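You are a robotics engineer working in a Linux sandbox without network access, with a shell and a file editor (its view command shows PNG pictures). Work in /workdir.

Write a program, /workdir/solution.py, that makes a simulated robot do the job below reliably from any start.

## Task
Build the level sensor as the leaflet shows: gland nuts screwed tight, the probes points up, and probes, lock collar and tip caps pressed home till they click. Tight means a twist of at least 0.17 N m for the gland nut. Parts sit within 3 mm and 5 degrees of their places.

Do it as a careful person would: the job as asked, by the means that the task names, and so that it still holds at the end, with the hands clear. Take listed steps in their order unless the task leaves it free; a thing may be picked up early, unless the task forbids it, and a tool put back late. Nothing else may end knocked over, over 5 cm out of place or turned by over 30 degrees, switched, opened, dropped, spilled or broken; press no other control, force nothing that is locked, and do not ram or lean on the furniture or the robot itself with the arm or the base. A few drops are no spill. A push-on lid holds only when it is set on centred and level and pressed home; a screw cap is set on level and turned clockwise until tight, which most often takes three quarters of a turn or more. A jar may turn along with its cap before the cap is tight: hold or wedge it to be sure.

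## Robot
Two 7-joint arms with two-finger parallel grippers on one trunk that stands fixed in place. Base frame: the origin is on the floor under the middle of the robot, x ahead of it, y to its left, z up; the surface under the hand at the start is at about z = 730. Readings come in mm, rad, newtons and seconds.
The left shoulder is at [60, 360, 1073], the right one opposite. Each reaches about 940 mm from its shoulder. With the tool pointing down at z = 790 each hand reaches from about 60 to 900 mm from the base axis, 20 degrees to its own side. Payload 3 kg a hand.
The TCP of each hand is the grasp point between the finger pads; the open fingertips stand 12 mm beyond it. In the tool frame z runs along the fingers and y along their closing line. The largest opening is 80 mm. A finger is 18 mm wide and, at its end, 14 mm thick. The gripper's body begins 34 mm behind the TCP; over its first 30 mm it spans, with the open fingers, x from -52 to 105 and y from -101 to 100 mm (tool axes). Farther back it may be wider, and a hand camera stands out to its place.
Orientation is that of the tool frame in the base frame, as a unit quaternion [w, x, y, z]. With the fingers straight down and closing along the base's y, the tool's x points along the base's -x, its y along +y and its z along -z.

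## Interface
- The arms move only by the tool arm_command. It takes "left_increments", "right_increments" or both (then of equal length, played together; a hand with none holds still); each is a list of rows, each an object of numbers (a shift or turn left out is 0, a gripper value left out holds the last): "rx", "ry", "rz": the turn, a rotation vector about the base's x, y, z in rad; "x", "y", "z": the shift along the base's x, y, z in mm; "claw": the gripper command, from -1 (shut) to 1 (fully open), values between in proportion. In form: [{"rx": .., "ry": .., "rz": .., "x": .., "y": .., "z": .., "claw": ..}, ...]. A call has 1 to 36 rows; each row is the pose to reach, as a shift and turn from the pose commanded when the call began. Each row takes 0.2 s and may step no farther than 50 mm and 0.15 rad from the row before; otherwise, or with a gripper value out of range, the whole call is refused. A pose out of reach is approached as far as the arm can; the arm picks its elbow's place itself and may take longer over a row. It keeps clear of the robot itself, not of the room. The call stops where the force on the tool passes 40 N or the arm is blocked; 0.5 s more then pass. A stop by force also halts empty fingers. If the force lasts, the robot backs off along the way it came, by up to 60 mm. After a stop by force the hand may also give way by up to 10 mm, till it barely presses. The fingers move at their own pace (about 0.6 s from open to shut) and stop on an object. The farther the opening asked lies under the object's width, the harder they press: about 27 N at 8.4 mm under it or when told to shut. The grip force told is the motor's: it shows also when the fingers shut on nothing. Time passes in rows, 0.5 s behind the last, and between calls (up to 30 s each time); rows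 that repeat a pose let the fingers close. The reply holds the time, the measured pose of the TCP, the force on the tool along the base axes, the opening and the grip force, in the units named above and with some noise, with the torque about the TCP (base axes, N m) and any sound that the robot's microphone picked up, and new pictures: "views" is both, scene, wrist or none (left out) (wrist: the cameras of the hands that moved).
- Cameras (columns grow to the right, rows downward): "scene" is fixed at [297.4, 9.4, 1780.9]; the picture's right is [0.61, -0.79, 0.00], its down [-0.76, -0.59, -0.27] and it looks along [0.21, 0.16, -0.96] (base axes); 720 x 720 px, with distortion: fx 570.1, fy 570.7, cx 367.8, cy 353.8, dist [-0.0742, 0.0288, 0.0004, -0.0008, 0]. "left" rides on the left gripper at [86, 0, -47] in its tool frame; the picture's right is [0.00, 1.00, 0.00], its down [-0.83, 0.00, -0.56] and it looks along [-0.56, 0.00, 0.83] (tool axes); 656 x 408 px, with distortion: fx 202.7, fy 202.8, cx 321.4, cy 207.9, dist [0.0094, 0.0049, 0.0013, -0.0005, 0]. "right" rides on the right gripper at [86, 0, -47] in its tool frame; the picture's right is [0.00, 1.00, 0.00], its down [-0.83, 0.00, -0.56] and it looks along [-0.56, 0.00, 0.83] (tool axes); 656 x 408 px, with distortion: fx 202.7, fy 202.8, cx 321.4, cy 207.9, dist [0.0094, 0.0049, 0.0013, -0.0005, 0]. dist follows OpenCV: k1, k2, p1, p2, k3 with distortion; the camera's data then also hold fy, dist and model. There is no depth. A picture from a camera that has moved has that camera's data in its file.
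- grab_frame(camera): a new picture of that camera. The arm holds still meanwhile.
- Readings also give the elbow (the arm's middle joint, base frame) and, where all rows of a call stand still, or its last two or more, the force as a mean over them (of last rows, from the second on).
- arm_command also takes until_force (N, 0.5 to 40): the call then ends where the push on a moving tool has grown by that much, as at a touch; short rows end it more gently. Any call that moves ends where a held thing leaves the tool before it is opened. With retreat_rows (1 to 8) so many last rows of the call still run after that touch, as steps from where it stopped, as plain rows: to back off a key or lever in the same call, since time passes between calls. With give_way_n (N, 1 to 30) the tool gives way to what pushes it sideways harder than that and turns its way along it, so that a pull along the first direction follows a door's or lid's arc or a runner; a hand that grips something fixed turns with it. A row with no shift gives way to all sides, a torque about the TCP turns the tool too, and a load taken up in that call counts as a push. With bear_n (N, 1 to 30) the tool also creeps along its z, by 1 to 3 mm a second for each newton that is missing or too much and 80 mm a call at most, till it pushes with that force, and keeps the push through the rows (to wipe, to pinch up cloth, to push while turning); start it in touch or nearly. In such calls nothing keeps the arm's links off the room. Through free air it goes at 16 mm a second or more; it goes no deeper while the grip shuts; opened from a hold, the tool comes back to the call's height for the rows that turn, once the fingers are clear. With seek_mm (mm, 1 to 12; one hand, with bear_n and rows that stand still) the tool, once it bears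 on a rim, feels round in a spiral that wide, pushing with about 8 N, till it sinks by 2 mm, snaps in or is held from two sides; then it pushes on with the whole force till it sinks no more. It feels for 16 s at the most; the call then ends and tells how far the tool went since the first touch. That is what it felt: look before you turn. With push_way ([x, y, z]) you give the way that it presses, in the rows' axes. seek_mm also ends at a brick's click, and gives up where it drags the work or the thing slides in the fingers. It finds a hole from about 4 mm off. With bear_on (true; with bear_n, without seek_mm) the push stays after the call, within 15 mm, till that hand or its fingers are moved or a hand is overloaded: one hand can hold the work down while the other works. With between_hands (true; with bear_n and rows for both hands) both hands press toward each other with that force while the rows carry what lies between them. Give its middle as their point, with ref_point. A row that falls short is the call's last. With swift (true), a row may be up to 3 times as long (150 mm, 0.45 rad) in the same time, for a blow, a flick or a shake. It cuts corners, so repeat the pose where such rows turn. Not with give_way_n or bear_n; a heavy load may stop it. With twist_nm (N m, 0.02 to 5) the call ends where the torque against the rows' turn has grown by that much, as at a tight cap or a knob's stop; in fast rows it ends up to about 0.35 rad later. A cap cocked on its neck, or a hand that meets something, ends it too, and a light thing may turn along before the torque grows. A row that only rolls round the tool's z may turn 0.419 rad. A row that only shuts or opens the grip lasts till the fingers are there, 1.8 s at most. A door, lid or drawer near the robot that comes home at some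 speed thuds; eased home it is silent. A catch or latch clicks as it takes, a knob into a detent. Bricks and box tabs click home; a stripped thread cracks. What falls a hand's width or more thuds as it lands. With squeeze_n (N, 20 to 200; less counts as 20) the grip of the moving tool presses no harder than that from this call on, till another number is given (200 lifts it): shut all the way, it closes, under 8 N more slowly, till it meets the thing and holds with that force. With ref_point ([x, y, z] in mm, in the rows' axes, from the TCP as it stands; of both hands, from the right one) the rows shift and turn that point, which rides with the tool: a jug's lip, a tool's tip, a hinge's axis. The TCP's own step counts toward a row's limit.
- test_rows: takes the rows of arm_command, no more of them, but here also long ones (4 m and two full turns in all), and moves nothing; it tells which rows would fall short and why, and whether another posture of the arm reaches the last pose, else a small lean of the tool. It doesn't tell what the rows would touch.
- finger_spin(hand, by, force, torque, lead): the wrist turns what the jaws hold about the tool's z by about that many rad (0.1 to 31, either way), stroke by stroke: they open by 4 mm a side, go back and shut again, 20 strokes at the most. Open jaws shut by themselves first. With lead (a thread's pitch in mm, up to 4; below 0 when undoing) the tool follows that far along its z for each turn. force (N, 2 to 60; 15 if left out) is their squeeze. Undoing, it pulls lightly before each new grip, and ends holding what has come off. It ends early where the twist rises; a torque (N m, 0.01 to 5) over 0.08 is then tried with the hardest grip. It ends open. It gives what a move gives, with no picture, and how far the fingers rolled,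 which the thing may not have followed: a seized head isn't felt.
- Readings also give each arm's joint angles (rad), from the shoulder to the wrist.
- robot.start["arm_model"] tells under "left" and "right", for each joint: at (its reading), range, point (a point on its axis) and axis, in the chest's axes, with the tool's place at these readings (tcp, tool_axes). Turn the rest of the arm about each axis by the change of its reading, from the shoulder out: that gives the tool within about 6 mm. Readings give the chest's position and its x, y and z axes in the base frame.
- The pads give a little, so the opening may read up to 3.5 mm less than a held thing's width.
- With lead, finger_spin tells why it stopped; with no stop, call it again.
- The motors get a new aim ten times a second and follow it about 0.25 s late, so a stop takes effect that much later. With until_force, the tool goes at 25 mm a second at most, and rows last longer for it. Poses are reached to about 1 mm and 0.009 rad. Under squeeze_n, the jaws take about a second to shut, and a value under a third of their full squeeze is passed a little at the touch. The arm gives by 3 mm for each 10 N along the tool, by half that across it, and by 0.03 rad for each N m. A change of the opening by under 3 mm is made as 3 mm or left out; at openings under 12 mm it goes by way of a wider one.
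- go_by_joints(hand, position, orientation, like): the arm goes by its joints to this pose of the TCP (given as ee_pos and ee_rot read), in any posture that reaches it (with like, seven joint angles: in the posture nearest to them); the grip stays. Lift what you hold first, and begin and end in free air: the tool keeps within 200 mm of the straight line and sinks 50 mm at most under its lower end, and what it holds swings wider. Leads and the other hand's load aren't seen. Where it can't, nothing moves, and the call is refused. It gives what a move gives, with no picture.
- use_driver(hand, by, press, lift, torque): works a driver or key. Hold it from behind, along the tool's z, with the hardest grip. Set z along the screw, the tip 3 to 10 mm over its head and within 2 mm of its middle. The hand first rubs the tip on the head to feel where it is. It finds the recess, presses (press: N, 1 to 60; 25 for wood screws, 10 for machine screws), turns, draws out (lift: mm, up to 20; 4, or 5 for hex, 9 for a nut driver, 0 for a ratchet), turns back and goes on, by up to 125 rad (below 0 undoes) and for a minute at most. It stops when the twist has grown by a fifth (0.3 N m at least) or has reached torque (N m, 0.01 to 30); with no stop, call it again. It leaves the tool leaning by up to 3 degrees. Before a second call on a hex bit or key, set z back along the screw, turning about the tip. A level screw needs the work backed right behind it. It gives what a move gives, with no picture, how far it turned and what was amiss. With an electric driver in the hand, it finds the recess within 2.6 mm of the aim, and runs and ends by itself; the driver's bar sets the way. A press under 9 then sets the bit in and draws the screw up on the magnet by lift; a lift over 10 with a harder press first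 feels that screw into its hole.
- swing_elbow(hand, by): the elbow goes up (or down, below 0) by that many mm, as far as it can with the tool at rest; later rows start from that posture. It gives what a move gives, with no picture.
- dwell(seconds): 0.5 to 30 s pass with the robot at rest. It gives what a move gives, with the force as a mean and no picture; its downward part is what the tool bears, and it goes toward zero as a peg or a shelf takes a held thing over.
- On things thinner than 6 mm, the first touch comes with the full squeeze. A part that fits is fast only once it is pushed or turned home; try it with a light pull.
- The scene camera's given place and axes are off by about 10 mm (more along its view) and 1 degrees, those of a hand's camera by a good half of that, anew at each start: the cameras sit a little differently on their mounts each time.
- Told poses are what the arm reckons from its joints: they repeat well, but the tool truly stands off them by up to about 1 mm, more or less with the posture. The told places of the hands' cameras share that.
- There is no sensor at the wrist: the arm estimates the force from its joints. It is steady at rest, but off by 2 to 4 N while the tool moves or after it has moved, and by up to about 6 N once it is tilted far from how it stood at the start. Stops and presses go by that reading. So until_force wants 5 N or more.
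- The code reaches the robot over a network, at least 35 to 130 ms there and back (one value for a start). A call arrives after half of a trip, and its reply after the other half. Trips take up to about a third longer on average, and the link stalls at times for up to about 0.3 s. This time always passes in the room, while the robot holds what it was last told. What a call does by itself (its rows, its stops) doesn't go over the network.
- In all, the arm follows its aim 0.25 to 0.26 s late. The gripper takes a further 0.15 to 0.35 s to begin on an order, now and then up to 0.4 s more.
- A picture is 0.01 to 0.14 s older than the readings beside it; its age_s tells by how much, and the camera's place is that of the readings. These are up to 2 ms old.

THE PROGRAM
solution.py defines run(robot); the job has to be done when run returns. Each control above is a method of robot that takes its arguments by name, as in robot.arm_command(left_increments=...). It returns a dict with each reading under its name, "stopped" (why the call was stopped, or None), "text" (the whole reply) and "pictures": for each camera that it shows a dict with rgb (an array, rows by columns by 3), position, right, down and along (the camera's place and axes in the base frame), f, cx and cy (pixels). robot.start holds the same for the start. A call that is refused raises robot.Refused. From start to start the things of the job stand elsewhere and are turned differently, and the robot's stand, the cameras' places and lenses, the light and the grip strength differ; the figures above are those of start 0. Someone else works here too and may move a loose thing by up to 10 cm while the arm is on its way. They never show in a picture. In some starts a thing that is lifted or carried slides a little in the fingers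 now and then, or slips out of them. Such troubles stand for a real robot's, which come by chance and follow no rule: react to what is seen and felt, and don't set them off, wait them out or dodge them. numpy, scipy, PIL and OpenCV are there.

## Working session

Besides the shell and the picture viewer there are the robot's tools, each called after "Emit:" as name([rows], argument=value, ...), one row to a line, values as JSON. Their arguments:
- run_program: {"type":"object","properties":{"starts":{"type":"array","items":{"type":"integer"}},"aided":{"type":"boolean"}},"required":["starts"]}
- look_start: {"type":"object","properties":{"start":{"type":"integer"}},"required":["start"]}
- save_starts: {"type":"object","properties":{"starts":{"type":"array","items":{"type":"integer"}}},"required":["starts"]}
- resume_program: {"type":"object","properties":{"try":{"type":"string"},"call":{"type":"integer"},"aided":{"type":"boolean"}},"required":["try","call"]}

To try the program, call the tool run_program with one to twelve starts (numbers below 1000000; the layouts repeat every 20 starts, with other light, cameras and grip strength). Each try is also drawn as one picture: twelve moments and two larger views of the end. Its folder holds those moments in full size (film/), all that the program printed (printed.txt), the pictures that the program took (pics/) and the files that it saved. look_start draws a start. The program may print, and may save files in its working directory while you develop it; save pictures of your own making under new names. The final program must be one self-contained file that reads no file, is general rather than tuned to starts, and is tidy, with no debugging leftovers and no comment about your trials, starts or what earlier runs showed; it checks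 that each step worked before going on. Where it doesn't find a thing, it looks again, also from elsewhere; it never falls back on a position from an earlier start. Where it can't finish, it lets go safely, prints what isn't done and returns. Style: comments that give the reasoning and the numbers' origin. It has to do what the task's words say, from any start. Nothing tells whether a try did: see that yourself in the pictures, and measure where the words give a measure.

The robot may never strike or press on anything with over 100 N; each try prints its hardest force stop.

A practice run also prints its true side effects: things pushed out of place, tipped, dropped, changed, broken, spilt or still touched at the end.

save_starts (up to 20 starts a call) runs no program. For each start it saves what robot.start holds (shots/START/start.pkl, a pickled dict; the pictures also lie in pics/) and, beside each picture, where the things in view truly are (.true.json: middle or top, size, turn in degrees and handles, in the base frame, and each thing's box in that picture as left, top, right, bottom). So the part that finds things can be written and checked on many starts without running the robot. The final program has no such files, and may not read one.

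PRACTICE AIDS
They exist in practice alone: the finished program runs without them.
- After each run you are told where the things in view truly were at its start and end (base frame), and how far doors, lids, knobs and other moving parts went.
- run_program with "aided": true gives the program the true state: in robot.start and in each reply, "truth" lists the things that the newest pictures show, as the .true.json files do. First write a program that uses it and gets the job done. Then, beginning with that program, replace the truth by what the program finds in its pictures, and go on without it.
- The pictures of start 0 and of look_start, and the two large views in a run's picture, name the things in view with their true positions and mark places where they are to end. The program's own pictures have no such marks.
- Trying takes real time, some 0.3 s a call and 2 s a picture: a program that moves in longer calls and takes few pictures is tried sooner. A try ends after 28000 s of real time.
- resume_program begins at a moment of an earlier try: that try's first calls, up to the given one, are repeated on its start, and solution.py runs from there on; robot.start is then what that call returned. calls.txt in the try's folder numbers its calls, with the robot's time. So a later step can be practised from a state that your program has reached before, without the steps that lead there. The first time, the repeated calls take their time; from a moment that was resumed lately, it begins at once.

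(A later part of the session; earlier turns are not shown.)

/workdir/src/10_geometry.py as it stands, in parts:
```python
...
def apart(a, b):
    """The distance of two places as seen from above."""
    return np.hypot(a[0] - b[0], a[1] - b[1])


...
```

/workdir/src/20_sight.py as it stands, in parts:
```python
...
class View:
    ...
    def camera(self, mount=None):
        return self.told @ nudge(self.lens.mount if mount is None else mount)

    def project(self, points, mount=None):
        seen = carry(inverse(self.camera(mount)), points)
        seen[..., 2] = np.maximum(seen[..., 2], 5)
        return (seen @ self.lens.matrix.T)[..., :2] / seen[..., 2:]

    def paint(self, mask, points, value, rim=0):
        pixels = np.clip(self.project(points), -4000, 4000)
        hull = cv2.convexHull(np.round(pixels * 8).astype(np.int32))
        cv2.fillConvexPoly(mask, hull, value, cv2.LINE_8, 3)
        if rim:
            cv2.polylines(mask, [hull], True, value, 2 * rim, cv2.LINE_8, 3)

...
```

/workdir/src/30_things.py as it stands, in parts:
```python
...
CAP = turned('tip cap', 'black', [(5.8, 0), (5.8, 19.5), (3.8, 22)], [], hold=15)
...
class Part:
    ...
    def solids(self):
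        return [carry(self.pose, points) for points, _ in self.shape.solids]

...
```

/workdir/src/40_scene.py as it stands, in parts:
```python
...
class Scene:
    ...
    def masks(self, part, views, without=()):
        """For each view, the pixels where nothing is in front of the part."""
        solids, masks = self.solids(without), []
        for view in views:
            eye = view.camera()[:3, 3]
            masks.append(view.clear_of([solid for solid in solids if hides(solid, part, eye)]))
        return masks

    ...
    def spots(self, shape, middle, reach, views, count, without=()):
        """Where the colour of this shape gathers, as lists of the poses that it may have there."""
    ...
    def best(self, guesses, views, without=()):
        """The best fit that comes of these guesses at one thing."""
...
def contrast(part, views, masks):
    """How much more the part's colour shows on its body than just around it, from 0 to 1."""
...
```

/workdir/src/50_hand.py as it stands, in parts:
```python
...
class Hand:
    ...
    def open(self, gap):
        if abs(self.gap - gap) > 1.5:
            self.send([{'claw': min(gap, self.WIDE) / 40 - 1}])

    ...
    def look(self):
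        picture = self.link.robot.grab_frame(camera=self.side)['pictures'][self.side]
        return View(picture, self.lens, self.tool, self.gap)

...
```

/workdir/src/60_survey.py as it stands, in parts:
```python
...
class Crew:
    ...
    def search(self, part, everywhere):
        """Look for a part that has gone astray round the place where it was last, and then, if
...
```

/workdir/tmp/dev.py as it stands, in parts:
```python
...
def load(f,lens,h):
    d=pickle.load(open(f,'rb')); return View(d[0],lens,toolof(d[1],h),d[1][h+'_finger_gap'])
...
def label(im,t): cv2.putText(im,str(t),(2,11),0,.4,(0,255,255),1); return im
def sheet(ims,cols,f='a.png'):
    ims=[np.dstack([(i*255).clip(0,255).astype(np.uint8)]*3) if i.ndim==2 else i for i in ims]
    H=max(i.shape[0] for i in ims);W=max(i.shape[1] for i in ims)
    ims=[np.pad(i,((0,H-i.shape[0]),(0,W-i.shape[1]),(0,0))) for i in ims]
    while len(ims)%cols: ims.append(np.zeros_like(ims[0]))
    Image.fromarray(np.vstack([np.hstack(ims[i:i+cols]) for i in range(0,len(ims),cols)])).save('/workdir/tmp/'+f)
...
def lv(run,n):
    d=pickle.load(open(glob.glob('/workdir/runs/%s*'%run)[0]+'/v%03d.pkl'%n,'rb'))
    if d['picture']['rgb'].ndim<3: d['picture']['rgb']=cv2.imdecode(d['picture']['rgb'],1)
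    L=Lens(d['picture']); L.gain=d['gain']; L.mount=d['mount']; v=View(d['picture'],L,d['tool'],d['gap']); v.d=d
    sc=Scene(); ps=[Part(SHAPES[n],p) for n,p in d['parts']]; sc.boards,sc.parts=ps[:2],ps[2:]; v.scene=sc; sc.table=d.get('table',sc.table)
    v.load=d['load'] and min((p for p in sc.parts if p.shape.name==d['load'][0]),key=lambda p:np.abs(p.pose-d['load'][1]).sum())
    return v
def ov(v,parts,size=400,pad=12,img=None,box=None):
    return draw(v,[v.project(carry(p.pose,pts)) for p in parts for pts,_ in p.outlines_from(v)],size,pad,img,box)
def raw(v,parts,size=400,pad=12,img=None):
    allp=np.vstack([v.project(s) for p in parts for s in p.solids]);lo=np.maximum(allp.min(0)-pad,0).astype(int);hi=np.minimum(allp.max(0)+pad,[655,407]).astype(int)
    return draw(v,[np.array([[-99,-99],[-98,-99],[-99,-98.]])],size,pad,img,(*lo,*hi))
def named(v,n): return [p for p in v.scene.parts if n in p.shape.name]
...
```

```bash
cd /workdir; cat tmp/dev.py tmp/ed.py tmp/seg.sh tmp/build.py tmp/t44.py
```

```text
import glob,json,pickle,sys,time
from PIL import Image
import os
for _f in sorted(glob.glob('/workdir/src/*.py')): exec(compile(open(_f).read(),_f,'exec'))
np.set_printoptions(suppress=True,precision=2,linewidth=170)
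DIRS=sorted(glob.glob('/workdir/runs/011_*'))
def toolof(r,h):
    q=r[h+'_ee_rot']; return pose_of(r[h+'_ee_pos'],Rotation.from_quat([*q[1:],q[0]]).as_matrix())
def load(f,lens,h):
    d=pickle.load(open(f,'rb')); return View(d[0],lens,toolof(d[1],h),d[1][h+'_finger_gap'])
def lensof(f): return Lens(pickle.load(open(f,'rb'))[0])
def draw(v,pieces,size=400,pad=10,img=None,box=None):
    allp=np.vstack(pieces);lo=np.maximum(allp.min(0)-pad,0).astype(int);hi=np.minimum(allp.max(0)+pad,[655,407]).astype(int)
    if box is not None: lo,hi=np.array(box[:2]),np.array(box[2:])
    if (hi<=lo+2).any(): return np.zeros((10,10,3),np.uint8)
    sc=size/max(hi-lo); src=v.rgb if img is None else img
    if src.ndim==2: src=np.dstack([src*255.]*3)
    im=cv2.resize(src[lo[1]:hi[1],lo[0]:hi[0]].astype(np.float32),None,fx=sc,fy=sc,interpolation=cv2.INTER_CUBIC).clip(0,255).astype(np.uint8)
    for p in pieces:
        h=cv2.convexHull((((np.clip(p,-2000,2000)-lo+.5)*sc-.5)*16).astype(np.int32));cv2.polylines(im,[h],True,(255,0,255),1,cv2.LINE_AA,4)
    return np.ascontiguousarray(im[::-1,::-1])
def label(im,t): cv2.putText(im,str(t),(2,11),0,.4,(0,255,255),1); return im
def sheet(ims,cols,f='a.png'):
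    ims=[np.dstack([(i*255).clip(0,255).astype(np.uint8)]*3) if i.ndim==2 else i for i in ims]
    H=max(i.shape[0] for i in ims);W=max(i.shape[1] for i in ims)
    ims=[np.pad(i,((0,H-i.shape[0]),(0,W-i.shape[1]),(0,0))) for i in ims]
    while len(ims)%cols: ims.append(np.zeros_like(ims[0]))
    Image.fromarray(np.vstack([np.hstack(ims[i:i+cols]) for i in range(0,len(ims),cols)])).save('/workdir/tmp/'+f)
def truth(d,n): return [t for t in json.load(open(d+'/truth.json')) if n in t['name']]
SHAPES={s.name:s for s in (HEAD,GASKET,PLATE,SPACER,NUT,PROBE,COLLAR,CAP,LEAFLET,ROD_BOARD,SLEEVE_BOARD,*SLEEVES.values())}
def lv(run,n):
    d=pickle.load(open(glob.glob('/workdir/runs/%s*'%run)[0]+'/v%03d.pkl'%n,'rb'))
    if d['picture']['rgb'].ndim<3: d['picture']['rgb']=cv2.imdecode(d['picture']['rgb'],1)
    L=Lens(d['picture']); L.gain=d['gain']; L.mount=d['mount']; v=View(d['picture'],L,d['tool'],d['gap']); v.d=d
    sc=Scene(); ps=[Part(SHAPES[n],p) for n,p in d['parts']]; sc.boards,sc.parts=ps[:2],ps[2:]; v.scene=sc; sc.table=d.get('table',sc.table)
    v.load=d['load'] and min((p for p in sc.parts if p.shape.name==d['load'][0]),key=lambda p:np.abs(p.pose-d['load'][1]).sum())
    return v
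def ov(v,parts,size=400,pad=12,img=None,box=None):
    return draw(v,[v.project(carry(p.pose,pts)) for p in parts for pts,_ in p.outlines_from(v)],size,pad,img,box)
def raw(v,parts,size=400,pad=12,img=None):
    allp=np.vstack([v.project(s) for p in parts for s in p.solids]);lo=np.maximum(allp.min(0)-pad,0).astype(int);hi=np.minimum(allp.max(0)+pad,[655,407]).astype(int)
    return draw(v,[np.array([[-99,-99],[-98,-99],[-99,-98.]])],size,pad,img,(*lo,*hi))
def named(v,n): return [p for p in v.scene.parts if n in p.shape.name]
def tru(v,n): return [t for t in v.d['truth'] if n in t['name']]
class FakeRobot:
    class Refused(Exception): pass
    def __init__(s): s.start=pickle.load(open('/workdir/shots/0/start.pkl','rb'))
    def test_rows(s,**k): return {'text':''}
def fakejob(v):
    j=Job(FakeRobot()); j.scene.boards,j.scene.parts=v.scene.boards,v.scene.parts; j.work=Work(j.link,j.scene,named(v,'head')[0]); j.crew.hand=j.crew.hands[v.d['side']=='right']
    for h in j.crew.hands: h.margin=12
    j.scene.table=v.d.get('table',np.array([[250.,-400],[1100,850]]))
    for seat in SEATS:
        try: hm=j.work.home(seat)
        except Exception: break
        for p in j.scene.parts:
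            if p.shape is seat.shape and np.linalg.norm(p.foot-hm[:3,3])<6: j.work.built[seat]=p
    j.rooms=[Clearance(j.scene,m) for m in (1.5,4)]; return j
def setpose(j,h,tool,gap=None):
    j.link.reading=dict(j.link.reading); q=Rotation.from_matrix(tool[:3,:3]).as_quat()
    j.link.reading[h.side+'_ee_pos']=tool[:3,3]; j.link.reading[h.side+'_ee_rot']=[q[3],*q[:3]]
    if gap is not None: j.link.reading[h.side+'_finger_gap']=gap
AM=pickle.load(open('/workdir/shots/0/start.pkl','rb'))['arm_model']
def fk(side,q):
    m=AM[side]; T=np.eye(4); pts=[]; axs=[]
    for a,p,ax,qq in zip(m['at'],m['point'],m['axis'],q):
        p=np.array(p); ax=np.array(ax); pts.append(carry(T,p)+(0,0,1073)); axs.append(T[:3,:3]@ax)
        R=Rotation.from_rotvec(ax*(qq-a)).as_matrix(); T=T@pose_of(p-R@p,R)
    return np.array(pts),np.array(axs),carry(T,m['tcp'])+(0,0,1073)
def sub(p,old,new,n=1):
    s=open(p).read(); assert s.count(old)>=1,(p,old); open(p,'w').write(s.replace(old,new) if n==0 else s.replace(old,new,n))
def between(p,a,b,new):
    s=open(p).read(); i=s.index(a); j=s.index(b,i); open(p,'w').write(s[:i]+new+s[j:])
G,I,T,S,H,V,J=['/workdir/src/%s.py'%n for n in ('10_geometry','20_sight','30_things','40_scene','50_hand','60_survey','70_job')]
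D='/workdir/tmp/devtail.py'
W,K='/workdir/src/65_work.py','/workdir/src/68_holds.py'
#!/bin/bash
# seg.sh run from_pattern nlines [width]
grep -v 'fit(track)\|track True' runs/$1*/log.txt | grep -m1 -A${3:-40} -- "$2" | sed 's/stopped in row [0-9]* ([a-z]* hand): //; s/arm_command/cmd/' | cut -c1-${4:-170}
# build.py [limit [drop-dict [most [statefile]]]]
import glob,sys
s=''.join(open(f).read() for f in sorted(glob.glob('/workdir/src/*.py')))
a=sys.argv[1:]+[None]*4
if a[0]: s+=open('/workdir/tmp/devtail.py').read()+'_LIMIT = %s\n_DROP = %s\n_MOST = %s\n_STATE = %r\n_SEED = 0\n'%(a[0],a[1] or '{}',a[2] or 1,a[3])
open('/workdir/solution.py','w').write(s); compile(s,'s','exec'); print(len(s.split('\n')),'lines')
exec(open('/workdir/tmp/dev.py').read())
import re
def nominal(side,st):
    sh=np.array([60,360*(1 if side=='left' else -1),1073.]); along=st.pose[:3,2]
    w=st.place-207*along-sh
    span=np.linalg.norm(w)
    u=w-(w@along)*along; u/=np.linalg.norm(u)
    for _ in range(3):
        W=w-88*u; span=np.linalg.norm(W)
        dip=np.degrees(np.arccos(W[2]/span)+np.arccos(np.clip((span**2+393**2-327**2)/(786*span),-1,1)))
        f=frame(yaw=bearing(W),tilt=dip)[:3,2]; f5=frame(yaw=bearing(W),tilt=dip+12)[:3,2]
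        a=np.cross(f5,along); a/=np.linalg.norm(a)
        if IT: u=np.cross(along,a); u*=np.sign(u@(w-(w@along)*along))
    return W+sh,f,a
for IT in (0,1):
  rows=[]
  for f in sorted(glob.glob('/workdir/runs/018*/log.txt')):
    for l in open(f):
        m=re.search(r'look v\d+ (\w+) \[(.*?)\] (\S+) (\S+) q \[(.*?)\]',l)
        if not m: continue
        side=m.group(1); q=np.array(m.group(5).split(),float); P,A,t=fk(side,q); pl=np.array(m.group(2).split(),float); P+=pl-t
        st=Stance(pl,float(m.group(3)),float(m.group(4)))
        W,fw,a=nominal(side,st); s=-1 if side=='left' else 1
        if a@A[5]<0: flip=1; a=-a
        else: flip=0
        F=(P[5]-P[3])/393
        d=[(P[5]+s*110*A[5])-(W+s*110*a),(P[5]-150*F+s*90*A[5])-(W-150*fw+s*90*a),P[5]-W]
        rows.append([abs(st.lean),pl[2],flip,*[np.hypot(*x[:2]) for x in d],*[x[2] for x in d]])
  r=np.array(rows)
  for name,sel in (('down low',(r[:,0]<8)&(r[:,1]<860)),('down high',(r[:,0]<8)&(r[:,1]>=860)),('lean<50',(r[:,0]>=8)&(r[:,0]<50)),('lean>50',r[:,0]>=50)):
    x=r[sel]; print(IT,name,len(x),'flip %.2f'%x[:,2].mean(),'horiz 50/90/99',np.percentile(x[:,3:6],(50,90,99),0).T.round().tolist(),'dz 1/10/50',np.percentile(x[:,6:],(1,10,50),0).T.round().tolist())
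```

```bash
cd /workdir; ls runs | tail -30; for s in 20 35; do echo "== $s"; grep -n "MISHAP\|slipped" runs/018_start$s/log.txt | cut -c1-140 | head -30; done
```

```text
015_start27
016_start23
016_start24
016_start25
016_start29
016_start30
016_start31
016_start32
016_start33
016_start35
016_start36
016_start38
016_start39
017_start23
017_start25
017_start29
017_start35
018_start20
018_start21
018_start22
018_start24
018_start26
018_start27
018_start28
018_start30
018_start31
018_start32
018_start35
018_start36
019_start0
== 20
141: 239.4 #194 MISHAP in pick the gland nut is no longer where it was
219: 663.0 #334 MISHAP in build_in the gland nut is not where it was
435:1206.1 #700 MISHAP in offer the green sleeve slipped out of the fingers
473:1276.3 #763 MISHAP in follow the green sleeve slipped out of the fingers
567:1447.7 #905 MISHAP in follow the lock collar slipped out of the fingers
629:1629.3 #1038 MISHAP in click the lock collar in the middle did not click
648:1692.2 #1095 MISHAP in click the lock collar in the middle did not click
732:1854.0 #1218 MISHAP in follow the tip cap slipped out of the fingers
764:1915.4 #1269 MISHAP in build_in the tip cap is not where it was
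796:1979.3 #1322 MISHAP in build_in the tip cap is not where it was
828:2043.1 #1375 MISHAP in build_in the tip cap is not where it was
860:2107.2 #1428 MISHAP in build_in the tip cap is not where it was
893:2173.6 #1482 MISHAP in build_in the tip cap is not where it was
925:2237.4 #1535 MISHAP in build_in the tip cap is not where it was
957:2300.2 #1588 MISHAP in build_in the tip cap is not where it was
989:2364.8 #1641 MISHAP in build_in the tip cap is not where it was
1021:2429.6 #1694 MISHAP in build_in the tip cap is not where it was
1053:2493.4 #1747 MISHAP in build_in the tip cap is not where it was
1085:2557.1 #1800 MISHAP in build_in the tip cap is not where it was
1117:2621.6 #1853 MISHAP in build_in the tip cap is not where it was
1149:2684.8 #1906 MISHAP in build_in the tip cap is not where it was
1182:2749.6 #1960 MISHAP in build_in the tip cap is not where it was
1214:2813.8 #2013 MISHAP in build_in the tip cap is not where it was
1246:2878.2 #2066 MISHAP in build_in the tip cap is not where it was
== 35
111: 183.7 #152 MISHAP in follow the mounting plate slipped out of the fingers
246: 658.9 #368 MISHAP in make_room the gland nut was hard to get at
371:1086.1 #631 MISHAP in click the probe on the outer stud did not click
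418:1173.8 #701 MISHAP in find_again the sensor head was not where it had been
610:1534.1 #961 MISHAP in set_down the tip cap slipped out of the fingers
642:1604.3 #1019 MISHAP in build_in the tip cap is not where it was
672:1667.7 #1072 MISHAP in build_in the tip cap is not where it was
701:1730.6 #1125 MISHAP in build_in the tip cap is not where it was
733:1796.7 #1180 MISHAP in build_in the tip cap is not where it was
763:1859.5 #1233 MISHAP in build_in the tip cap is not where it was
792:1922.2 #1286 MISHAP in build_in the tip cap is not where it was
821:1985.4 #1339 MISHAP in build_in the tip cap is not where it was
850:2049.4 #1392 MISHAP in build_in the tip cap is not where it was
879:2113.4 #1445 MISHAP in build_in the tip cap is not where it was
907:2176.2 #1498 MISHAP in build_in the tip cap is not where it was
936:2240.1 #1551 MISHAP in build_in the tip cap is not where it was
967:2305.8 #1605 MISHAP in build_in the tip cap is not where it was
997:2369.3 #1658 MISHAP in build_in the tip cap is not where it was
1026:2433.1 #1711 MISHAP in build_in the tip cap is not where it was
1056:2497.0 #1764 MISHAP in build_in the tip cap is not where it was
1086:2562.4 #1818 MISHAP in build_in the tip cap is not where it was
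1116:2626.2 #1871 MISHAP in build_in the tip cap is not where it was
1146:2689.9 #1924 MISHAP in build_in the tip cap is not where it was
1176:2753.8 #1977 MISHAP in build_in the tip cap is not where it was
```

```bash
cd /workdir; sed -n 720,800p runs/018_start20/log.txt | grep -v 'fit(track)\|track True' | cut -c1-150; echo ......; sed -n 1246,1300p runs/018_start20/log.txt | grep -v 'fit(track)\|track True' | cut -c1-150
```

```text
1827.4 #1197   look v201 right [ 449.  -137.2  768.6] 165 -0 q [ 0.6  0.4 -0.   2.5  0.1  0.2 -2.4]
1830.5 #1200   look v202 right [ 472.8 -118.8  769.3] 90 -0 q [ 0.9  0.5 -0.3  2.4  0.4  0.3 -1.4]
1833.6 #1203   look v203 right [ 498.  -137.2  769.2] 15 -0 q [ 1.1  0.5 -0.5  2.3  0.7  0.4 -0.3]
1833.6 #1203   best 0.51 tip cap [ 472.9 -143.6  735.8] t90 err [-0.1 -0.6 -0.2] truetilt 88
1833.6 #1203   plan right tip cap 56 157
1833.6 #1203   plan left tip cap 55 148
1833.6 #1203   pick tip cap [ 472.9 -143.6  735.8] t90 
1840.7 #1208   look v204 right [ 473.1 -145.5  766.5] 91 12 q [ 1.1  0.5 -0.5  2.4  0.2  0.4 -1.1]
1840.7 #1208     fit(pick) 0.34 tip cap d [0.1 0.7 0. ] 
1846.8 #1213   take tip cap [ 473.  -142.9  735.8] t90 right gap 21.4 stance [ 472.5 -144.8  743.8] 91 12 0 grip [ -3.5 -11.6   7.4] up 114
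1846.8 #1213   set_down 
1850.7 #1217     arm_command 0 [438.1, -228.5, 766.9] [-0.3, 0.8, 1.6] 0.0 stopped in row 2 (right hand): the held thing left the tool; the commanded 
1854.0 #1218 MISHAP in follow the tip cap slipped out of the fingers
1854.0 #1218 == tip cap in the middle go 1 
1854.0 #1218   search tip cap [ 441.4 -227.3  759.5] t90 {'everywhere': False}
1858.3 #1222   look v205 right [ 374.6 -173.4 1109.5] 0 -0 q [ 1.1 -0.7 -0.5  2.5 -0.3  1.2  0.8]
1860.2 #1225     swing_elbow 0 [375.0, 376.6, 1110.5] [0.0, -1.5, -0.3] 79.8 None  
1861.5 #1226   look v206 left [ 375.   376.6 1110.5] -0 0 q [-2.7  0.9  2.7  2.6 -0.3  1.3  0.2]
1863.6 #1229     swing_elbow 0 [330.1, 559.5, 1099.8] [-0.3, -1.1, -0.5] 79.8 None  
1867.0 #1232   look v207 right [ 466.5 -226.9  891.7] -0 0 q [ 1.2 -0.  -0.9  2.6 -0.   0.5  0.4]
1870.1 #1235   look v208 right [ 447.9 -203.4  890.7] 75 -0 q [ 1.2 -0.1 -0.8  2.7 -0.1  0.5 -0.9]
1873.3 #1238   look v209 right [ 420.  -214.9  890.9] 150 -0 q [ 1.4 -0.2 -1.1  2.8 -0.4  0.5 -2. ]
1880.8 #1241   look v210 right [ 448.3 -251.2  891. ] -75 -0 q [ 0.8 -0.1 -0.6  2.7 -0.1  0.5  1.7]
1880.8 #1241   best 0.77 tip cap [ 445.2 -249.3  735.8] t90 err [ 0.2 -0.3 -0.2] truetilt 90
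1880.8 #1241   best 0.00 tip cap [277.2 -60.2 735.8] t90 err [-167.8  188.8   -0.2] truetilt 90
1880.8 #1241   best 0.01 tip cap [ 273.4 -388.8  735.8] t90 err [-171.6 -139.8   -0.2] truetilt 90
1880.8 #1241   best 0.24 tip cap [338.5 -52.5 729.8] t103 err [-106.5  196.5   -6.2] truetilt 90
1880.8 #1241   best 0.08 tip cap [ 533.4 -394.1  735.8] t90 err [  88.4 -145.1   -0.2] truetilt 90
1883.6 #1244   look v211 right [ 457.3 -270.8  768.4] -60 0 q [ 0.6  0.4 -0.3  2.6  0.6  0.2  0.8]
1886.7 #1247   look v212 right [ 468.6 -243.5  768.6] 15 -0 q [ 0.4  0.4 -0.1  2.6  0.2  0.2 -0.1]
1889.8 #1250   look v213 right [ 445.7 -223.4  769.1] 90 0 q [ 0.2  0.3  0.1  2.6 -0.3  0.2 -1. ]
1889.8 #1250   best 0.80 tip cap [ 445.2 -249.2  735.8] t90 err [ 0.2 -0.2 -0.2] truetilt 90
1896.8 #1254   look v214 right [ 474.4  213.9 1026.2] 90 -0 q [ 0.6  0.6  0.5  1.4 -0.3  1.2 -0.5]
1900.0 #1257   look v215 right [ 450.   194.9 1026.8] 165 -0 q [ 0.4  0.6  0.7  1.6 -0.4  1.2 -1.7]
1900.0 #1257   found_in None clicks 5 0
1906.6 #1261   look v216 right [ 588.4 -110.6  777.6] 165 -0 q [-0.   0.7  0.4  2.  -0.5  0.6 -2.1]
1910.9 #1265   look v217 right [613.1 -92.2 811.5] 90 0 q [ 0.2  0.6  0.3  2.  -0.3  0.6 -1. ]
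1915.4 #1269   look v218 right [ 636.3 -111.5  777.2] 15 -0 q [ 0.4  0.7  0.   1.9 -0.   0.6  0.1]
1915.4 #1269   best 0.36 tip cap [ 613.  -116.   744.8] t90 err [ 0.   0.  -0.2] truetilt 88
1915.4 #1269 MISHAP in build_in the tip cap is not where it was
1915.4 #1269 == tip cap in the middle go 2 
1915.4 #1269   search tip cap [ 612.  -117.6  744.8] t90 {'everywhere': False}
1918.5 #1272   look v219 right [ 446.1 -147.4 1110.1] 0 -0 q [ 0.5 -0.4  0.   2.3  0.   1.1  0.5]
1920.5 #1275     swing_elbow 0 [447.0, 402.8, 1110.0] [-0.2, -1.8, -0.3] 79.8 None  
1922.0 #1276   look v220 left [ 447.   402.8 1110. ] -0 -0 q [-2.8  0.6  2.8  2.5 -0.2  1.2  0.1]
1924.1 #1279     swing_elbow 0 [329.9, 560.2, 1099.9] [0.4, -1.0, -1.2] 79.8 None  
1927.8 #1282   look v221 right [ 637.7 -117.4  890.2] 0 0 q [ 0.4  0.5 -0.   1.9  0.   0.8  0.4]
1930.9 #1285   look v222 right [617.7 -93.5 891.9] 75 -0 q [ 0.3  0.4  0.2  2.  -0.1  0.7 -0.8]
1934.0 #1288   look v223 right [ 590.9 -104.7  890.9] 150 -0 q [ 0.   0.4  0.4  2.1 -0.3  0.7 -2. ]
1941.6 #1291   look v224 right [ 618.4 -141.4  890.8] -75 -0 q [ 0.6  0.4 -0.2  2.   0.1  0.7  1.6]
1941.6 #1291   best 0.76 tip cap [ 613.2 -116.   744.8] t90 err [ 0.2 -0.  -0.2] truetilt 88
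1941.6 #1291   best 0.76 tip cap [ 613.2 -116.   744.8] t90 err [ 0.2 -0.  -0.2] truetilt 88
1941.6 #1291   best 0.11 tip cap [646.7 -90.7 750. ] t0 err [33.7 25.3  5. ] truetilt 88
1941.6 #1291   best 0.16 tip cap [570.3  56.9 744.8] t90 err [-42.7 172.9  -0.2] truetilt 88
1941.6 #1291   best 0.11 tip cap [648.5 -42.1 750. ] t0 err [35.5 73.9  5. ] truetilt 88
1944.3 #1294   look v225 right [ 625.7 -138.3  777.7] -60 0 q [ 0.5  0.6 -0.1  2.   0.1  0.5  1.3]
1950.0 #1299   look v226 right [ 636.9 -109.8  777.2] 15 -0 q [ 0.3  0.7  0.1  1.9 -0.1  0.6  0.2]
1954.3 #1303   look v227 right [613.4 -90.6 811.2] 90 0 q [ 0.1  0.6  0.4  1.9 -0.4  0.6 -0.9]
1954.3 #1303   best 0.56 tip cap [ 613.1 -116.2  744.8] t90 err [ 0.1 -0.2 -0.2] truetilt 88
1960.7 #1307   look v228 right [ 474.8  214.1 1026.7] 90 0 q [ 0.5  0.6  0.6  1.4 -0.3  1.2 -0.5]
1963.8 #1310   look v229 right [ 450.5  195.5 1026.3] 165 -0 q [ 0.3  0.6  0.8  1.6 -0.4  1.2 -1.7]
1963.8 #1310   found_in None clicks 5 0
1970.6 #1314   look v230 right [ 589.2 -109.4  777.4] 165 -0 q [-0.1  0.7  0.5  2.  -0.6  0.6 -2. ]
1974.8 #1318   look v231 right [613.  -91.  811.3] 90 0 q [ 0.1  0.6  0.3  2.  -0.3  0.6 -0.9]
1979.3 #1322   look v232 right [ 637.2 -109.9  776.5] 15 0 q [ 0.3  0.7  0.1  1.9 -0.1  0.6  0.2]
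1979.3 #1322   best 0.39 tip cap [ 613.3 -116.1  744.8] t90 err [ 0.3 -0.1 -0.2] truetilt 88
1979.3 #1322 MISHAP in build_in the tip cap is not where it was
1979.3 #1322 == tip cap in the middle go 3 
1979.3 #1322   search tip cap [ 613.1 -116.2  744.8] t90 {'everywhere': False}
1982.7 #1325   look v233 right [ 408.4  -80.8 1110.4] 0 -0 q [ 0.5 -0.3  0.2  2.3  0.1  1.1  0.6]
1984.5 #1328     swing_elbow 0 [408.9, 468.9, 1110.4] [0.8, -2.4, 0.0] 79.8 None  
......
2878.2 #2066 MISHAP in build_in the tip cap is not where it was
2878.2 #2066 == tip cap in the middle go 17 
2878.2 #2066   search tip cap [ 613.  -116.2  744.8] t90 {'everywhere': False}
2881.3 #2069   look v429 right [ 438.   -98.5 1110.3] -0 -0 q [ 1.1 -0.3 -0.4  2.3 -0.2  1.2  0.7]
2883.2 #2072     swing_elbow 0 [438.6, 452.1, 1110.0] [0.5, -2.2, 0.2] 79.8 None  
2884.5 #2073   look v430 left [ 438.6  452.1 1110. ] 0 0 q [-2.8  0.6  2.6  2.5 -0.3  1.2  0. ]
2886.4 #2076     swing_elbow 0 [329.7, 559.4, 1100.3] [0.3, -1.8, -0.4] 79.8 None  
2890.0 #2079   look v431 right [ 637.6 -115.9  891.1] 0 0 q [ 0.9  0.5 -0.5  1.9  0.3  0.8  0.2]
2893.1 #2082   look v432 right [619.8 -92.1 890.9] 75 -0 q [ 0.7  0.5 -0.3  1.9  0.2  0.8 -1. ]
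2896.3 #2085   look v433 right [ 591.4 -103.2  891.1] 150 -0 q [ 0.5  0.4 -0.1  2.1  0.   0.7 -2.2]
2903.8 #2088   look v434 right [ 619.1 -140.3  891.4] -75 0 q [ 1.1  0.5 -0.7  2.   0.5  0.8  1.4]
2903.8 #2088   best 0.81 tip cap [ 613.  -116.1  744.8] t90 err [ 0.  -0.1 -0.2] truetilt 88
2903.8 #2088   best 0.27 tip cap [ 616.3 -119.5  750. ] t0 err [ 3.3 -3.5  5. ] truetilt 88
2903.8 #2088   best 0.11 tip cap [646.3 -90.6 750. ] t0 err [33.3 25.4  5. ] truetilt 88
2903.8 #2088   best 0.00 tip cap [569.8  56.8 750. ] t0 err [-43.2 172.8   5. ] truetilt 88
2903.8 #2088   best 0.10 tip cap [648.7 -41.9 750. ] t0 err [35.7 74.1  5. ] truetilt 88
2906.6 #2091   look v435 right [ 625.  -138.1  776.6] -60 -0 q [ 0.9  0.7 -0.5  1.9  0.6  0.6  1. ]
2912.2 #2096   look v436 right [ 637.1 -109.9  776.7] 15 0 q [ 0.7  0.7 -0.3  1.9  0.4  0.6 -0.1]
2916.5 #2100   look v437 right [613.1 -90.8 810.1] 90 0 q [ 0.5  0.6 -0.1  2.   0.1  0.6 -1.2]
2916.5 #2100   best 0.56 tip cap [ 613.  -116.2  744.8] t90 err [-0.  -0.2 -0.2] truetilt 88
2922.9 #2104   look v438 right [ 473.8  213.5 1026.5] 90 -0 q [ 0.9  0.5  0.1  1.4 -0.   1.2 -0.6]
2926.0 #2107   look v439 right [ 450.6  195.4 1026.6] 165 0 q [ 0.7  0.5  0.3  1.6 -0.1  1.1 -1.8]
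2926.0 #2107   found_in None clicks 5 0
2932.6 #2111   look v440 right [ 587.9 -109.1  777.8] 165 0 q [ 0.4  0.6  0.1  2.1 -0.1  0.5 -2.4]
2936.9 #2115   look v441 right [612.6 -92.  811.3] 90 -0 q [ 0.6  0.6 -0.2  2.   0.2  0.6 -1.2]
2941.4 #2119   look v442 right [ 637.7 -110.7  777.4] 15 0 q [ 0.8  0.7 -0.4  1.9  0.5  0.6 -0.1]
2941.4 #2119   best 0.44 tip cap [ 613.1 -116.3  744.8] t90 err [ 0.1 -0.3 -0.2] truetilt 88
2941.4 #2119   plan right tip cap 201 75
2941.4 #2119   plan left tip cap 158 157
2941.4 #2119   pick tip cap [ 613.1 -116.3  744.8] t90 
2950.1 #2125   look v443 right [ 618.8 -123.2  776.3] -47 48 q [ 0.4  0.9 -0.3  1.5  0.9  1.4  0.5]
2950.1 #2125     fit(pick) 0.68 tip cap d [-0.2  0.3  0. ] 
2956.1 #2130   take tip cap [ 612.6 -116.3  744.8] t90 right gap 11.1 stance [ 618.5 -122.6  754.5] -47 48 -0 grip [ 5.8  0.  21.1] up -42
2956.1 #2130   offer 
2964.9 #2135   look v444 right [474.4 179.2 996.2] 90 -42 q [ 0.8  0.3  0.1  2.   1.1  0.5 -1.6]
2964.9 #2135   regard steady 0.19 z 0.65 free 0.65 dfoot [ 1.1 -0.7  1.2] dlean -0.0 err [0.2 1.9 0. ] truetilt 4
2971.3 #2140   click 
2971.3 #2141     arm_command 18.0 [474.0, 180.8, 970.3] [-4.6, -0.6, 18.8] 10.9 None snap 
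2976.4 #2143   release [474.1 180.7 970.3] 90 -42
2976.4 #2143 == tip cap in the middle go 18 
2980.6 #2148   look v445 right [ 474.7  212.7 1026.3] 90 0 q [ 1.1  0.5 -0.2  1.4  0.1  1.2 -0.7]
2983.7 #2151   look v446 right [ 450.   194.1 1026.6] 165 0 q [ 0.9  0.4  0.   1.6 -0.   1.1 -1.9]
2983.7 #2151 DONE tip cap in the middle
```

```bash
cd /workdir; cat > tmp/t50.py <<'E'
exec(open('/workdir/tmp/dev.py').read())
ims=[]
for n in (216,217,218):
    v=lv('018_start20',n); p=min(named(v,'cap'),key=lambda p:apart(p.middle,(613,-116)))
    ims+= [label(ov(v,[p],300,25),n)]
for n in (216,217,218):
    v=lv('018_start20',n); p=min(named(v,'cap'),key=lambda p:apart(p.middle,(613,-116)))
    ims+= [label(raw(v,[p],300,25,img=v.look('black')),n)]
for n in (216,217,218):
    v=lv('018_start20',n); p=min(named(v,'cap'),key=lambda p:apart(p.middle,(613,-116)))
    m=v.scene.masks(p,[v],[p])[0]
    ims+= [label(raw(v,[p],300,25,img=m.astype(np.float32)),n)]
    print(contrast(p,[v],[m]))
sheet(ims,3)
E
python tmp/t50.py; sed -n 636,645p runs/018_start35/log.txt | cut -c1-150;  sed -n 668,672p runs/018_start35/log.txt | cut -c1-150
```

```text
0.122453034
0.22764945
0.013791263
1586.2 #1005   found_in None clicks 5 0
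1593.1 #1009     swing_elbow 0 [601.0, -229.7, 778.2] [-0.6, -1.0, 0.9] 80.0 None  
1595.0 #1010   look v167 right [ 601.  -229.7  778.2] 150 -0 q [ 0.2  0.5  0.1  2.2 -0.1  0.4 -2.3]
1598.9 #1014   look v168 right [ 627.8 -217.1  793.5] 75 0 q [ 0.5  0.6 -0.2  2.1  0.2  0.5 -1.2]
1604.3 #1019   look v169 right [ 647.1 -242.2  778.4] -0 -0 q [ 0.6  0.7 -0.4  2.   0.5  0.6 -0.1]
1604.3 #1019   best 0.32 tip cap [ 621.7 -242.   744.8] t90 err [ 0.7  0.  -0.2] truetilt 88
1604.3 #1019 MISHAP in build_in the tip cap is not where it was
1604.3 #1019 == tip cap in the middle go 2 
1604.3 #1019   search tip cap [ 621.4 -241.9  744.8] t90 {'everywhere': False}
1607.7 #1022   look v170 right [ 437.7  -97.1 1110.4] 0 0 q [ 1.1 -0.3 -0.5  2.3 -0.2  1.2  0.7]
1658.3 #1063   look v181 right [ 599.7 -229.3  777.8] 150 0 q [ 0.3  0.5 -0.   2.2  0.   0.4 -2.4]
1662.2 #1067   look v182 right [ 627.8 -217.9  793.2] 75 -0 q [ 0.5  0.6 -0.3  2.1  0.3  0.5 -1.3]
1667.7 #1072   look v183 right [ 645.3 -242.1  777.9] -0 0 q [ 0.7  0.7 -0.5  2.   0.6  0.6 -0.2]
1667.7 #1072   best 0.30 tip cap [ 621.4 -241.8  744.8] t90 err [ 0.4  0.2 -0.2] truetilt 88
1667.7 #1072 MISHAP in build_in the tip cap is not where it was
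```

View /workdir/tmp/a.png

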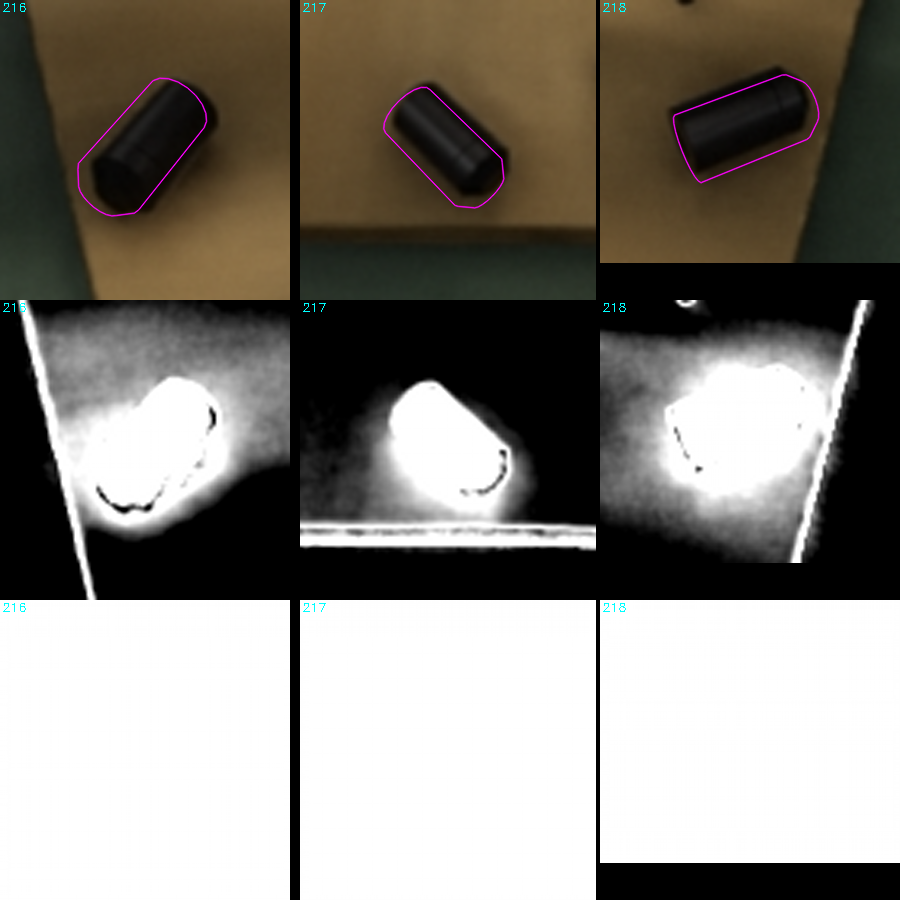

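```bash
cd /workdir; cat > tmp/t51.py <<'E'
exec(open('/workdir/tmp/dev.py').read())
import re
recs=[]
for d in sorted(glob.glob('runs/018_*')):
    run=os.path.basename(d); last=[]; cnt=0
    for l in open(d+'/log.txt'):
        m=re.search(r'look v(\d+)',l)
        if m: last.append(int(m.group(1)))
        m=re.search(r'best (\S+) tip cap \[(.*?)\] t(\d+) err \[(.*?)\]',l)
        if m and np.abs(np.array(m.group(4).split(),float)).max()<1 and cnt<9:
            cnt+=1; recs.append((run,last[-3:],np.array(m.group(2).split(),float)))
out=[]
for run,ns,mid in recs:
    vs=[lv(run,n) for n in ns]; sc=vs[-1].scene
    near=[p for p in sc.parts if p.shape is CAP and apart(p.middle,mid)<6]
    sp=sc.spots(CAP,mid,20,vs,1,near)
    if not sp and not near: continue
    f=sc.best(near+sum(sp,[]),vs,near)
    if apart(f.part.middle,mid)>2: continue
    for v,n,mask in zip(vs,ns,sc.masks(f.part,vs,near)):
        z=np.zeros_like(mask); v.paint(z,f.part.solids[0],1,rim=3); v.paint(z,f.part.solids[0],2)
        i,a=z*mask==2,z*mask==1
        if i.sum()<10 or a.sum()<10: continue
        px=v.project(f.part.middle).astype(int)
        out.append((run,n,np.c_[v.red[i],v.blue[i],v.light[i]],np.c_[v.red[a],v.blue[a],v.light[a]],f.part.pose,np.linalg.norm(v.camera()[:3,3]-mid)))
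pickle.dump(out,open('tmp/black.pkl','wb'))
import matplotlib; matplotlib.use('Agg')
E
sed -i '$d' tmp/t51.py; time python tmp/t51.py; python - <<'E'
import pickle,numpy as np
np.set_printoptions(suppress=True,precision=2,linewidth=170)
o=pickle.load(open('/workdir/tmp/black.pkl','rb')); print(len(o))
I=np.array([np.median(x[2],0) for x in o]);A=np.array([np.median(x[3],0) for x in o]);D=np.array([x[5] for x in o])
for nm,sel in (('near wood',(D<150)&(A[:,0]>0.1)),('far wood',(D>=150)&(A[:,0]>0.1)),('near table',(D<150)&(A[:,0]<=0.1)),('far table',(D>=150)&(A[:,0]<=0.1))):
    print(nm,sel.sum())
    if sel.sum(): print(' in ',np.percentile(I[sel],(2,20,50,80,98),0).T.tolist().__repr__() and np.percentile(I[sel],(2,20,50,80,98),0).T.ravel()); print(' out',np.percentile(A[sel],(2,20,50,80,98),0).T.ravel()); print(' ratio',np.percentile(I[sel,2]/A[sel,2],(2,20,50,80,98)))
E
```

```text
126
near wood 51
 in  [ 0.02  0.09  0.12  0.14  0.25 -0.36 -0.23 -0.17 -0.12 -0.04  0.13  0.16  0.19  0.23  0.33]
 out [ 0.18  0.2   0.22  0.24  0.25 -0.51 -0.48 -0.45 -0.41 -0.37  0.38  0.44  0.54  0.68  0.79]
 ratio [0.22 0.3  0.35 0.42 0.5 ]
far wood 18
 in  [ 0.11  0.16  0.17  0.2   0.25 -0.46 -0.38 -0.35 -0.25 -0.15  0.24  0.31  0.36  0.41  0.48]
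 out [ 0.19  0.19  0.2   0.21  0.22 -0.44 -0.43 -0.42 -0.41 -0.38  0.65  0.67  0.74  0.96  1.  ]
 ratio [0.36 0.39 0.44 0.51 0.57]
near table 48
 in  [-0.07 -0.05 -0.01  0.01  0.04 -0.13 -0.08 -0.05 -0.04 -0.    0.13  0.16  0.18  0.22  0.28]
 out [-0.24 -0.21 -0.19 -0.17  0.05 -0.21 -0.19 -0.18 -0.16 -0.14  0.24  0.34  0.42  0.52  0.73]
 ratio [0.31 0.38 0.45 0.54 0.72]
far table 9
 in  [-0.03 -0.    0.01  0.03  0.05 -0.18 -0.11 -0.09 -0.07 -0.06  0.25  0.28  0.33  0.41  0.44]
 out [-0.16 -0.15 -0.1   0.03  0.05 -0.2  -0.19 -0.18 -0.15 -0.14  0.4   0.53  0.65  0.8   0.85]
 ratio [0.4  0.45 0.5  0.65 0.77]
real	0m18.489s
user	0m19.050s
sys	0m0.212s
```

```bash
cd /workdir; tmp/seg.sh 018_start36 "== lock collar in the middle go 0" 130 150 | grep -v "look v\|swing\|plan "; cat runs/018_start36/printed.txt | tail
```

```text
1530.2 #862 == lock collar in the middle go 0 
1543.5 #872   best 0.69 lock collar [ 571.4 -149.1  744. ] t0 
1543.5 #872   pick lock collar [ 571.4 -149.1  744. ] t0 
1548.9 #876     fit(pick) 0.75 lock collar d [0.5 0.1 0. ] 
1554.8 #881   take lock collar [ 571.9 -148.8  744. ] t0 right gap 14.4 stance [ 571.9 -148.8  752.7] 10 -0 0 grip [-0.   0.  13.7] up -0
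1554.8 #881   offer 
1561.4 #886   regard steady 0.55 z 0.56 free 0.57 dfoot [-0.4 -0.3 -0. ] dlean -0.0 
1565.5 #891     cmd 6 [528.7, 131.0, 977.7] [-1.1, 1.1, -0.3] 14.1 TOUCH  
1571.5 #896     cmd 6 [527.4, 131.7, 977.8] [-1.2, 0.3, 2.3] 14.1 TOUCH  
1575.8 #900     cmd 6 [527.1, 131.1, 977.3] [-1.7, 1.2, 0.4] 14.1 TOUCH  
1583.0 #905   click 
1587.2 #908     cmd 13.0 [528.7, 128.6, 944.6] [-0.8, 2.0, 0.7] 14.1 TOUCH  
1592.4 #910 MISHAP in click the lock collar in the middle did not click
1592.4 #910 == lock collar in the middle go 1 
1592.4 #910   offer 
1595.2 #915   regard steady 0.43 z 0.41 free 0.56 dfoot [ 2.4 -0.  -2. ] dlean 0.0 
1599.3 #920     cmd 6 [526.2, 133.0, 977.3] [-2.3, 1.7, 0.7] 14.1 TOUCH  
1604.1 #924     cmd 6 [526.7, 135.0, 977.4] [-2.6, 1.7, 1.4] 14.1 TOUCH  
1609.4 #929     cmd 6 [525.3, 132.7, 977.3] [0.4, 1.3, 0.7] 14.1 TOUCH  
1614.7 #932   click 
1620.6 #936     cmd 6.0 [526.6, 130.7, 944.6] [-0.2, -0.7, 1.4] 14.1 TOUCH  
1623.3 #937 MISHAP in click the lock collar in the middle did not click
1623.3 #937 == lock collar in the middle go 2 
1623.3 #937   set_down 
1630.5 #942     cmd 6 [477.5, -324.1, 742.6] [-2.1, 0.7, 1.2] 14.1 TOUCH  
1634.2 #943   release [ 477.5 -324.   742.6] -0 0
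1634.2 #943 == lock collar in the middle go 3 
1646.0 #951   found_in None clicks 3 0
1659.7 #961   best 0.73 lock collar [ 476.9 -323.9  735. ] t0 
1659.7 #961   pick lock collar [ 476.9 -323.9  735. ] t0 
1667.2 #965     fit(pick) 0.77 lock collar d [0.2 0.5 0. ] 
1673.3 #970   take lock collar [ 477.2 -323.4  735. ] t0 right gap 14.4 stance [ 477.2 -323.5  743.7] 80 0 0 grip [-0.1  0.  13.7] up 0
1673.3 #970   offer 
1681.0 #975   regard steady 0.56 z 0.56 free 0.56 dfoot [-0.1 -0.3 -0. ] dlean 0.0 
1687.8 #980   click 
1691.9 #983     cmd 13.0 [529.3, 130.3, 944.6] [-1.2, 0.2, 0.7] 14.1 TOUCH  
1697.1 #985 MISHAP in click the lock collar in the middle did not click
1697.1 #985 == lock collar in the middle go 4 
1697.1 #985   offer 
1701.5 #990   regard steady 0.68 z 0.67 free 0.70 dfoot [-1.2  0.  -0.2] dlean 0.0 
1708.3 #995   click 
1712.5 #998     cmd 12.0 [528.5, 130.1, 944.5] [-1.1, 0.1, 0.7] 14.1 TOUCH  
1717.6 #1000 MISHAP in click the lock collar in the middle did not click
1717.6 #1000 == lock collar in the middle go 5 
1717.6 #1000   set_down 
1725.0 #1005     cmd 6 [473.6, -324.8, 742.7] [-1.9, 1.9, 0.5] 14.1 TOUCH  
1728.6 #1006   release [ 473.7 -324.7  742.6] -0 -0
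1728.6 #1006 == lock collar in the middle go 6 
1740.8 #1014   found_in None clicks 3 0
1754.8 #1024   best 0.76 lock collar [ 473.4 -324.8  735. ] t0 
1767.2 #1033   pick lock collar [ 473.4 -324.8  735. ] t0 
1776.1 #1038     fit(pick) 0.80 lock collar d [-0.1 -0.5  0. ] 
1781.1 #1042   take lock collar [ 473.5 -325.3  735. ] t0 left gap 14.4 stance [ 473.4 -324.7  744.8] -80 -12 -0 grip [ 2.6  0.  14.6] up -12
1781.1 #1042   offer 
1789.0 #1047   regard steady 0.86 z 0.84 free 0.88 dfoot [-1.1 -0.1  0.2] dlean 0.0 
1793.0 #1052     cmd 6 [527.9, 132.5, 979.3] [-1.5, 0.2, 3.1] 14.1 TOUCH  
1798.8 #1057     cmd 6 [528.4, 131.2, 979.1] [-0.2, 1.9, 1.8] 14.1 TOUCH  
1804.0 #1062     cmd 6 [529.3, 132.1, 979.1] [1.1, 1.5, 3.1] 14.1 TOUCH  
1809.0 #1067     cmd 6 [527.8, 133.0, 979.2] [-0.5, 1.5, 4.7] 14.1 TOUCH  
1816.0 #1072   click 
1817.1 #1074     cmd 18.0 [527.3, 135.4, 947.3] [1.3, 1.5, 3.6] 14.1 TOUCH snap 
1821.2 #1075   release [526.5 134.3 947.2] -59 -12
1821.2 #1075 == lock collar in the middle go 7 
1830.0 #1084 DONE lock collar in the middle
1830.0 #1084 STATE 13
1830.0 #1084 == tip cap at the cable gland go 0 
1858.0 #1104   best 0.62 tip cap [ 545.1 -149.5  744.8] t90 err [ 0.1  0.5 -0.2] truetilt 90
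1858.0 #1104   pick tip cap [ 545.1 -149.5  744.8] t90 
1866.6 #1108     fit(pick) 0.44 tip cap d [0.2 0.4 0. ] 
1872.5 #1113   take tip cap [ 545.5 -149.1  744.8] t90 right gap 10.9 stance [ 545.9 -147.9  753.6] 75 12 0 grip [10.2  0.  11.2] up -78
1872.5 #1113   offer 
1879.8 #1118   regard steady 0.83 z 0.82 free 0.88 dfoot [-0.  -0.1  0. ] dlean -0.0 err [0.1 0.1 0.9] truetilt 2
1879.8 #1118   track False [528.1 135.4 730. ] 0.8 [array([ 45. ,  -0.4, 234.9]), array([  1.2,  -4.5, 235.1]), array([-46.2,  -0.2, 234.8])]
1886.2 #1123   click 
1886.2 #1124     cmd 18.0 [577.9, 128.1, 962.1] [-1.2, 3.7, 2.2] 10.9 TOUCH snap 
1890.4 #1125   release [577.2 127.7 962. ] 121 -78
1890.4 #1125 == tip cap at the cable gland go 1 
1899.6 #1133 DONE tip cap at the cable gland
1899.6 #1133 STATE 14
1899.6 #1133 == tip cap in the middle go 0 
1915.6 #1145   best 0.66 tip cap [ 624.8 -209.8  744.8] t90 err [ 0.8  0.2 -0.2] truetilt 90
1915.6 #1145   pick tip cap [ 624.8 -209.8  744.8] t90 
Trying again: the gland nut was hard to get at.
Trying again: the green sleeve slipped out of the fingers.
Trying again: the probe slipped out of the fingers.
Trying again: the probe in the middle did not click.
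Trying again: the lock collar in the middle did not click.
Trying again: the lock collar in the middle did not click.
Trying again: the lock collar in the middle did not click.
Trying again: the lock collar in the middle did not click.
Trying again: the tip cap in the middle did not click.
Not done: tip cap in the middle; tip cap on the outer stud.
```

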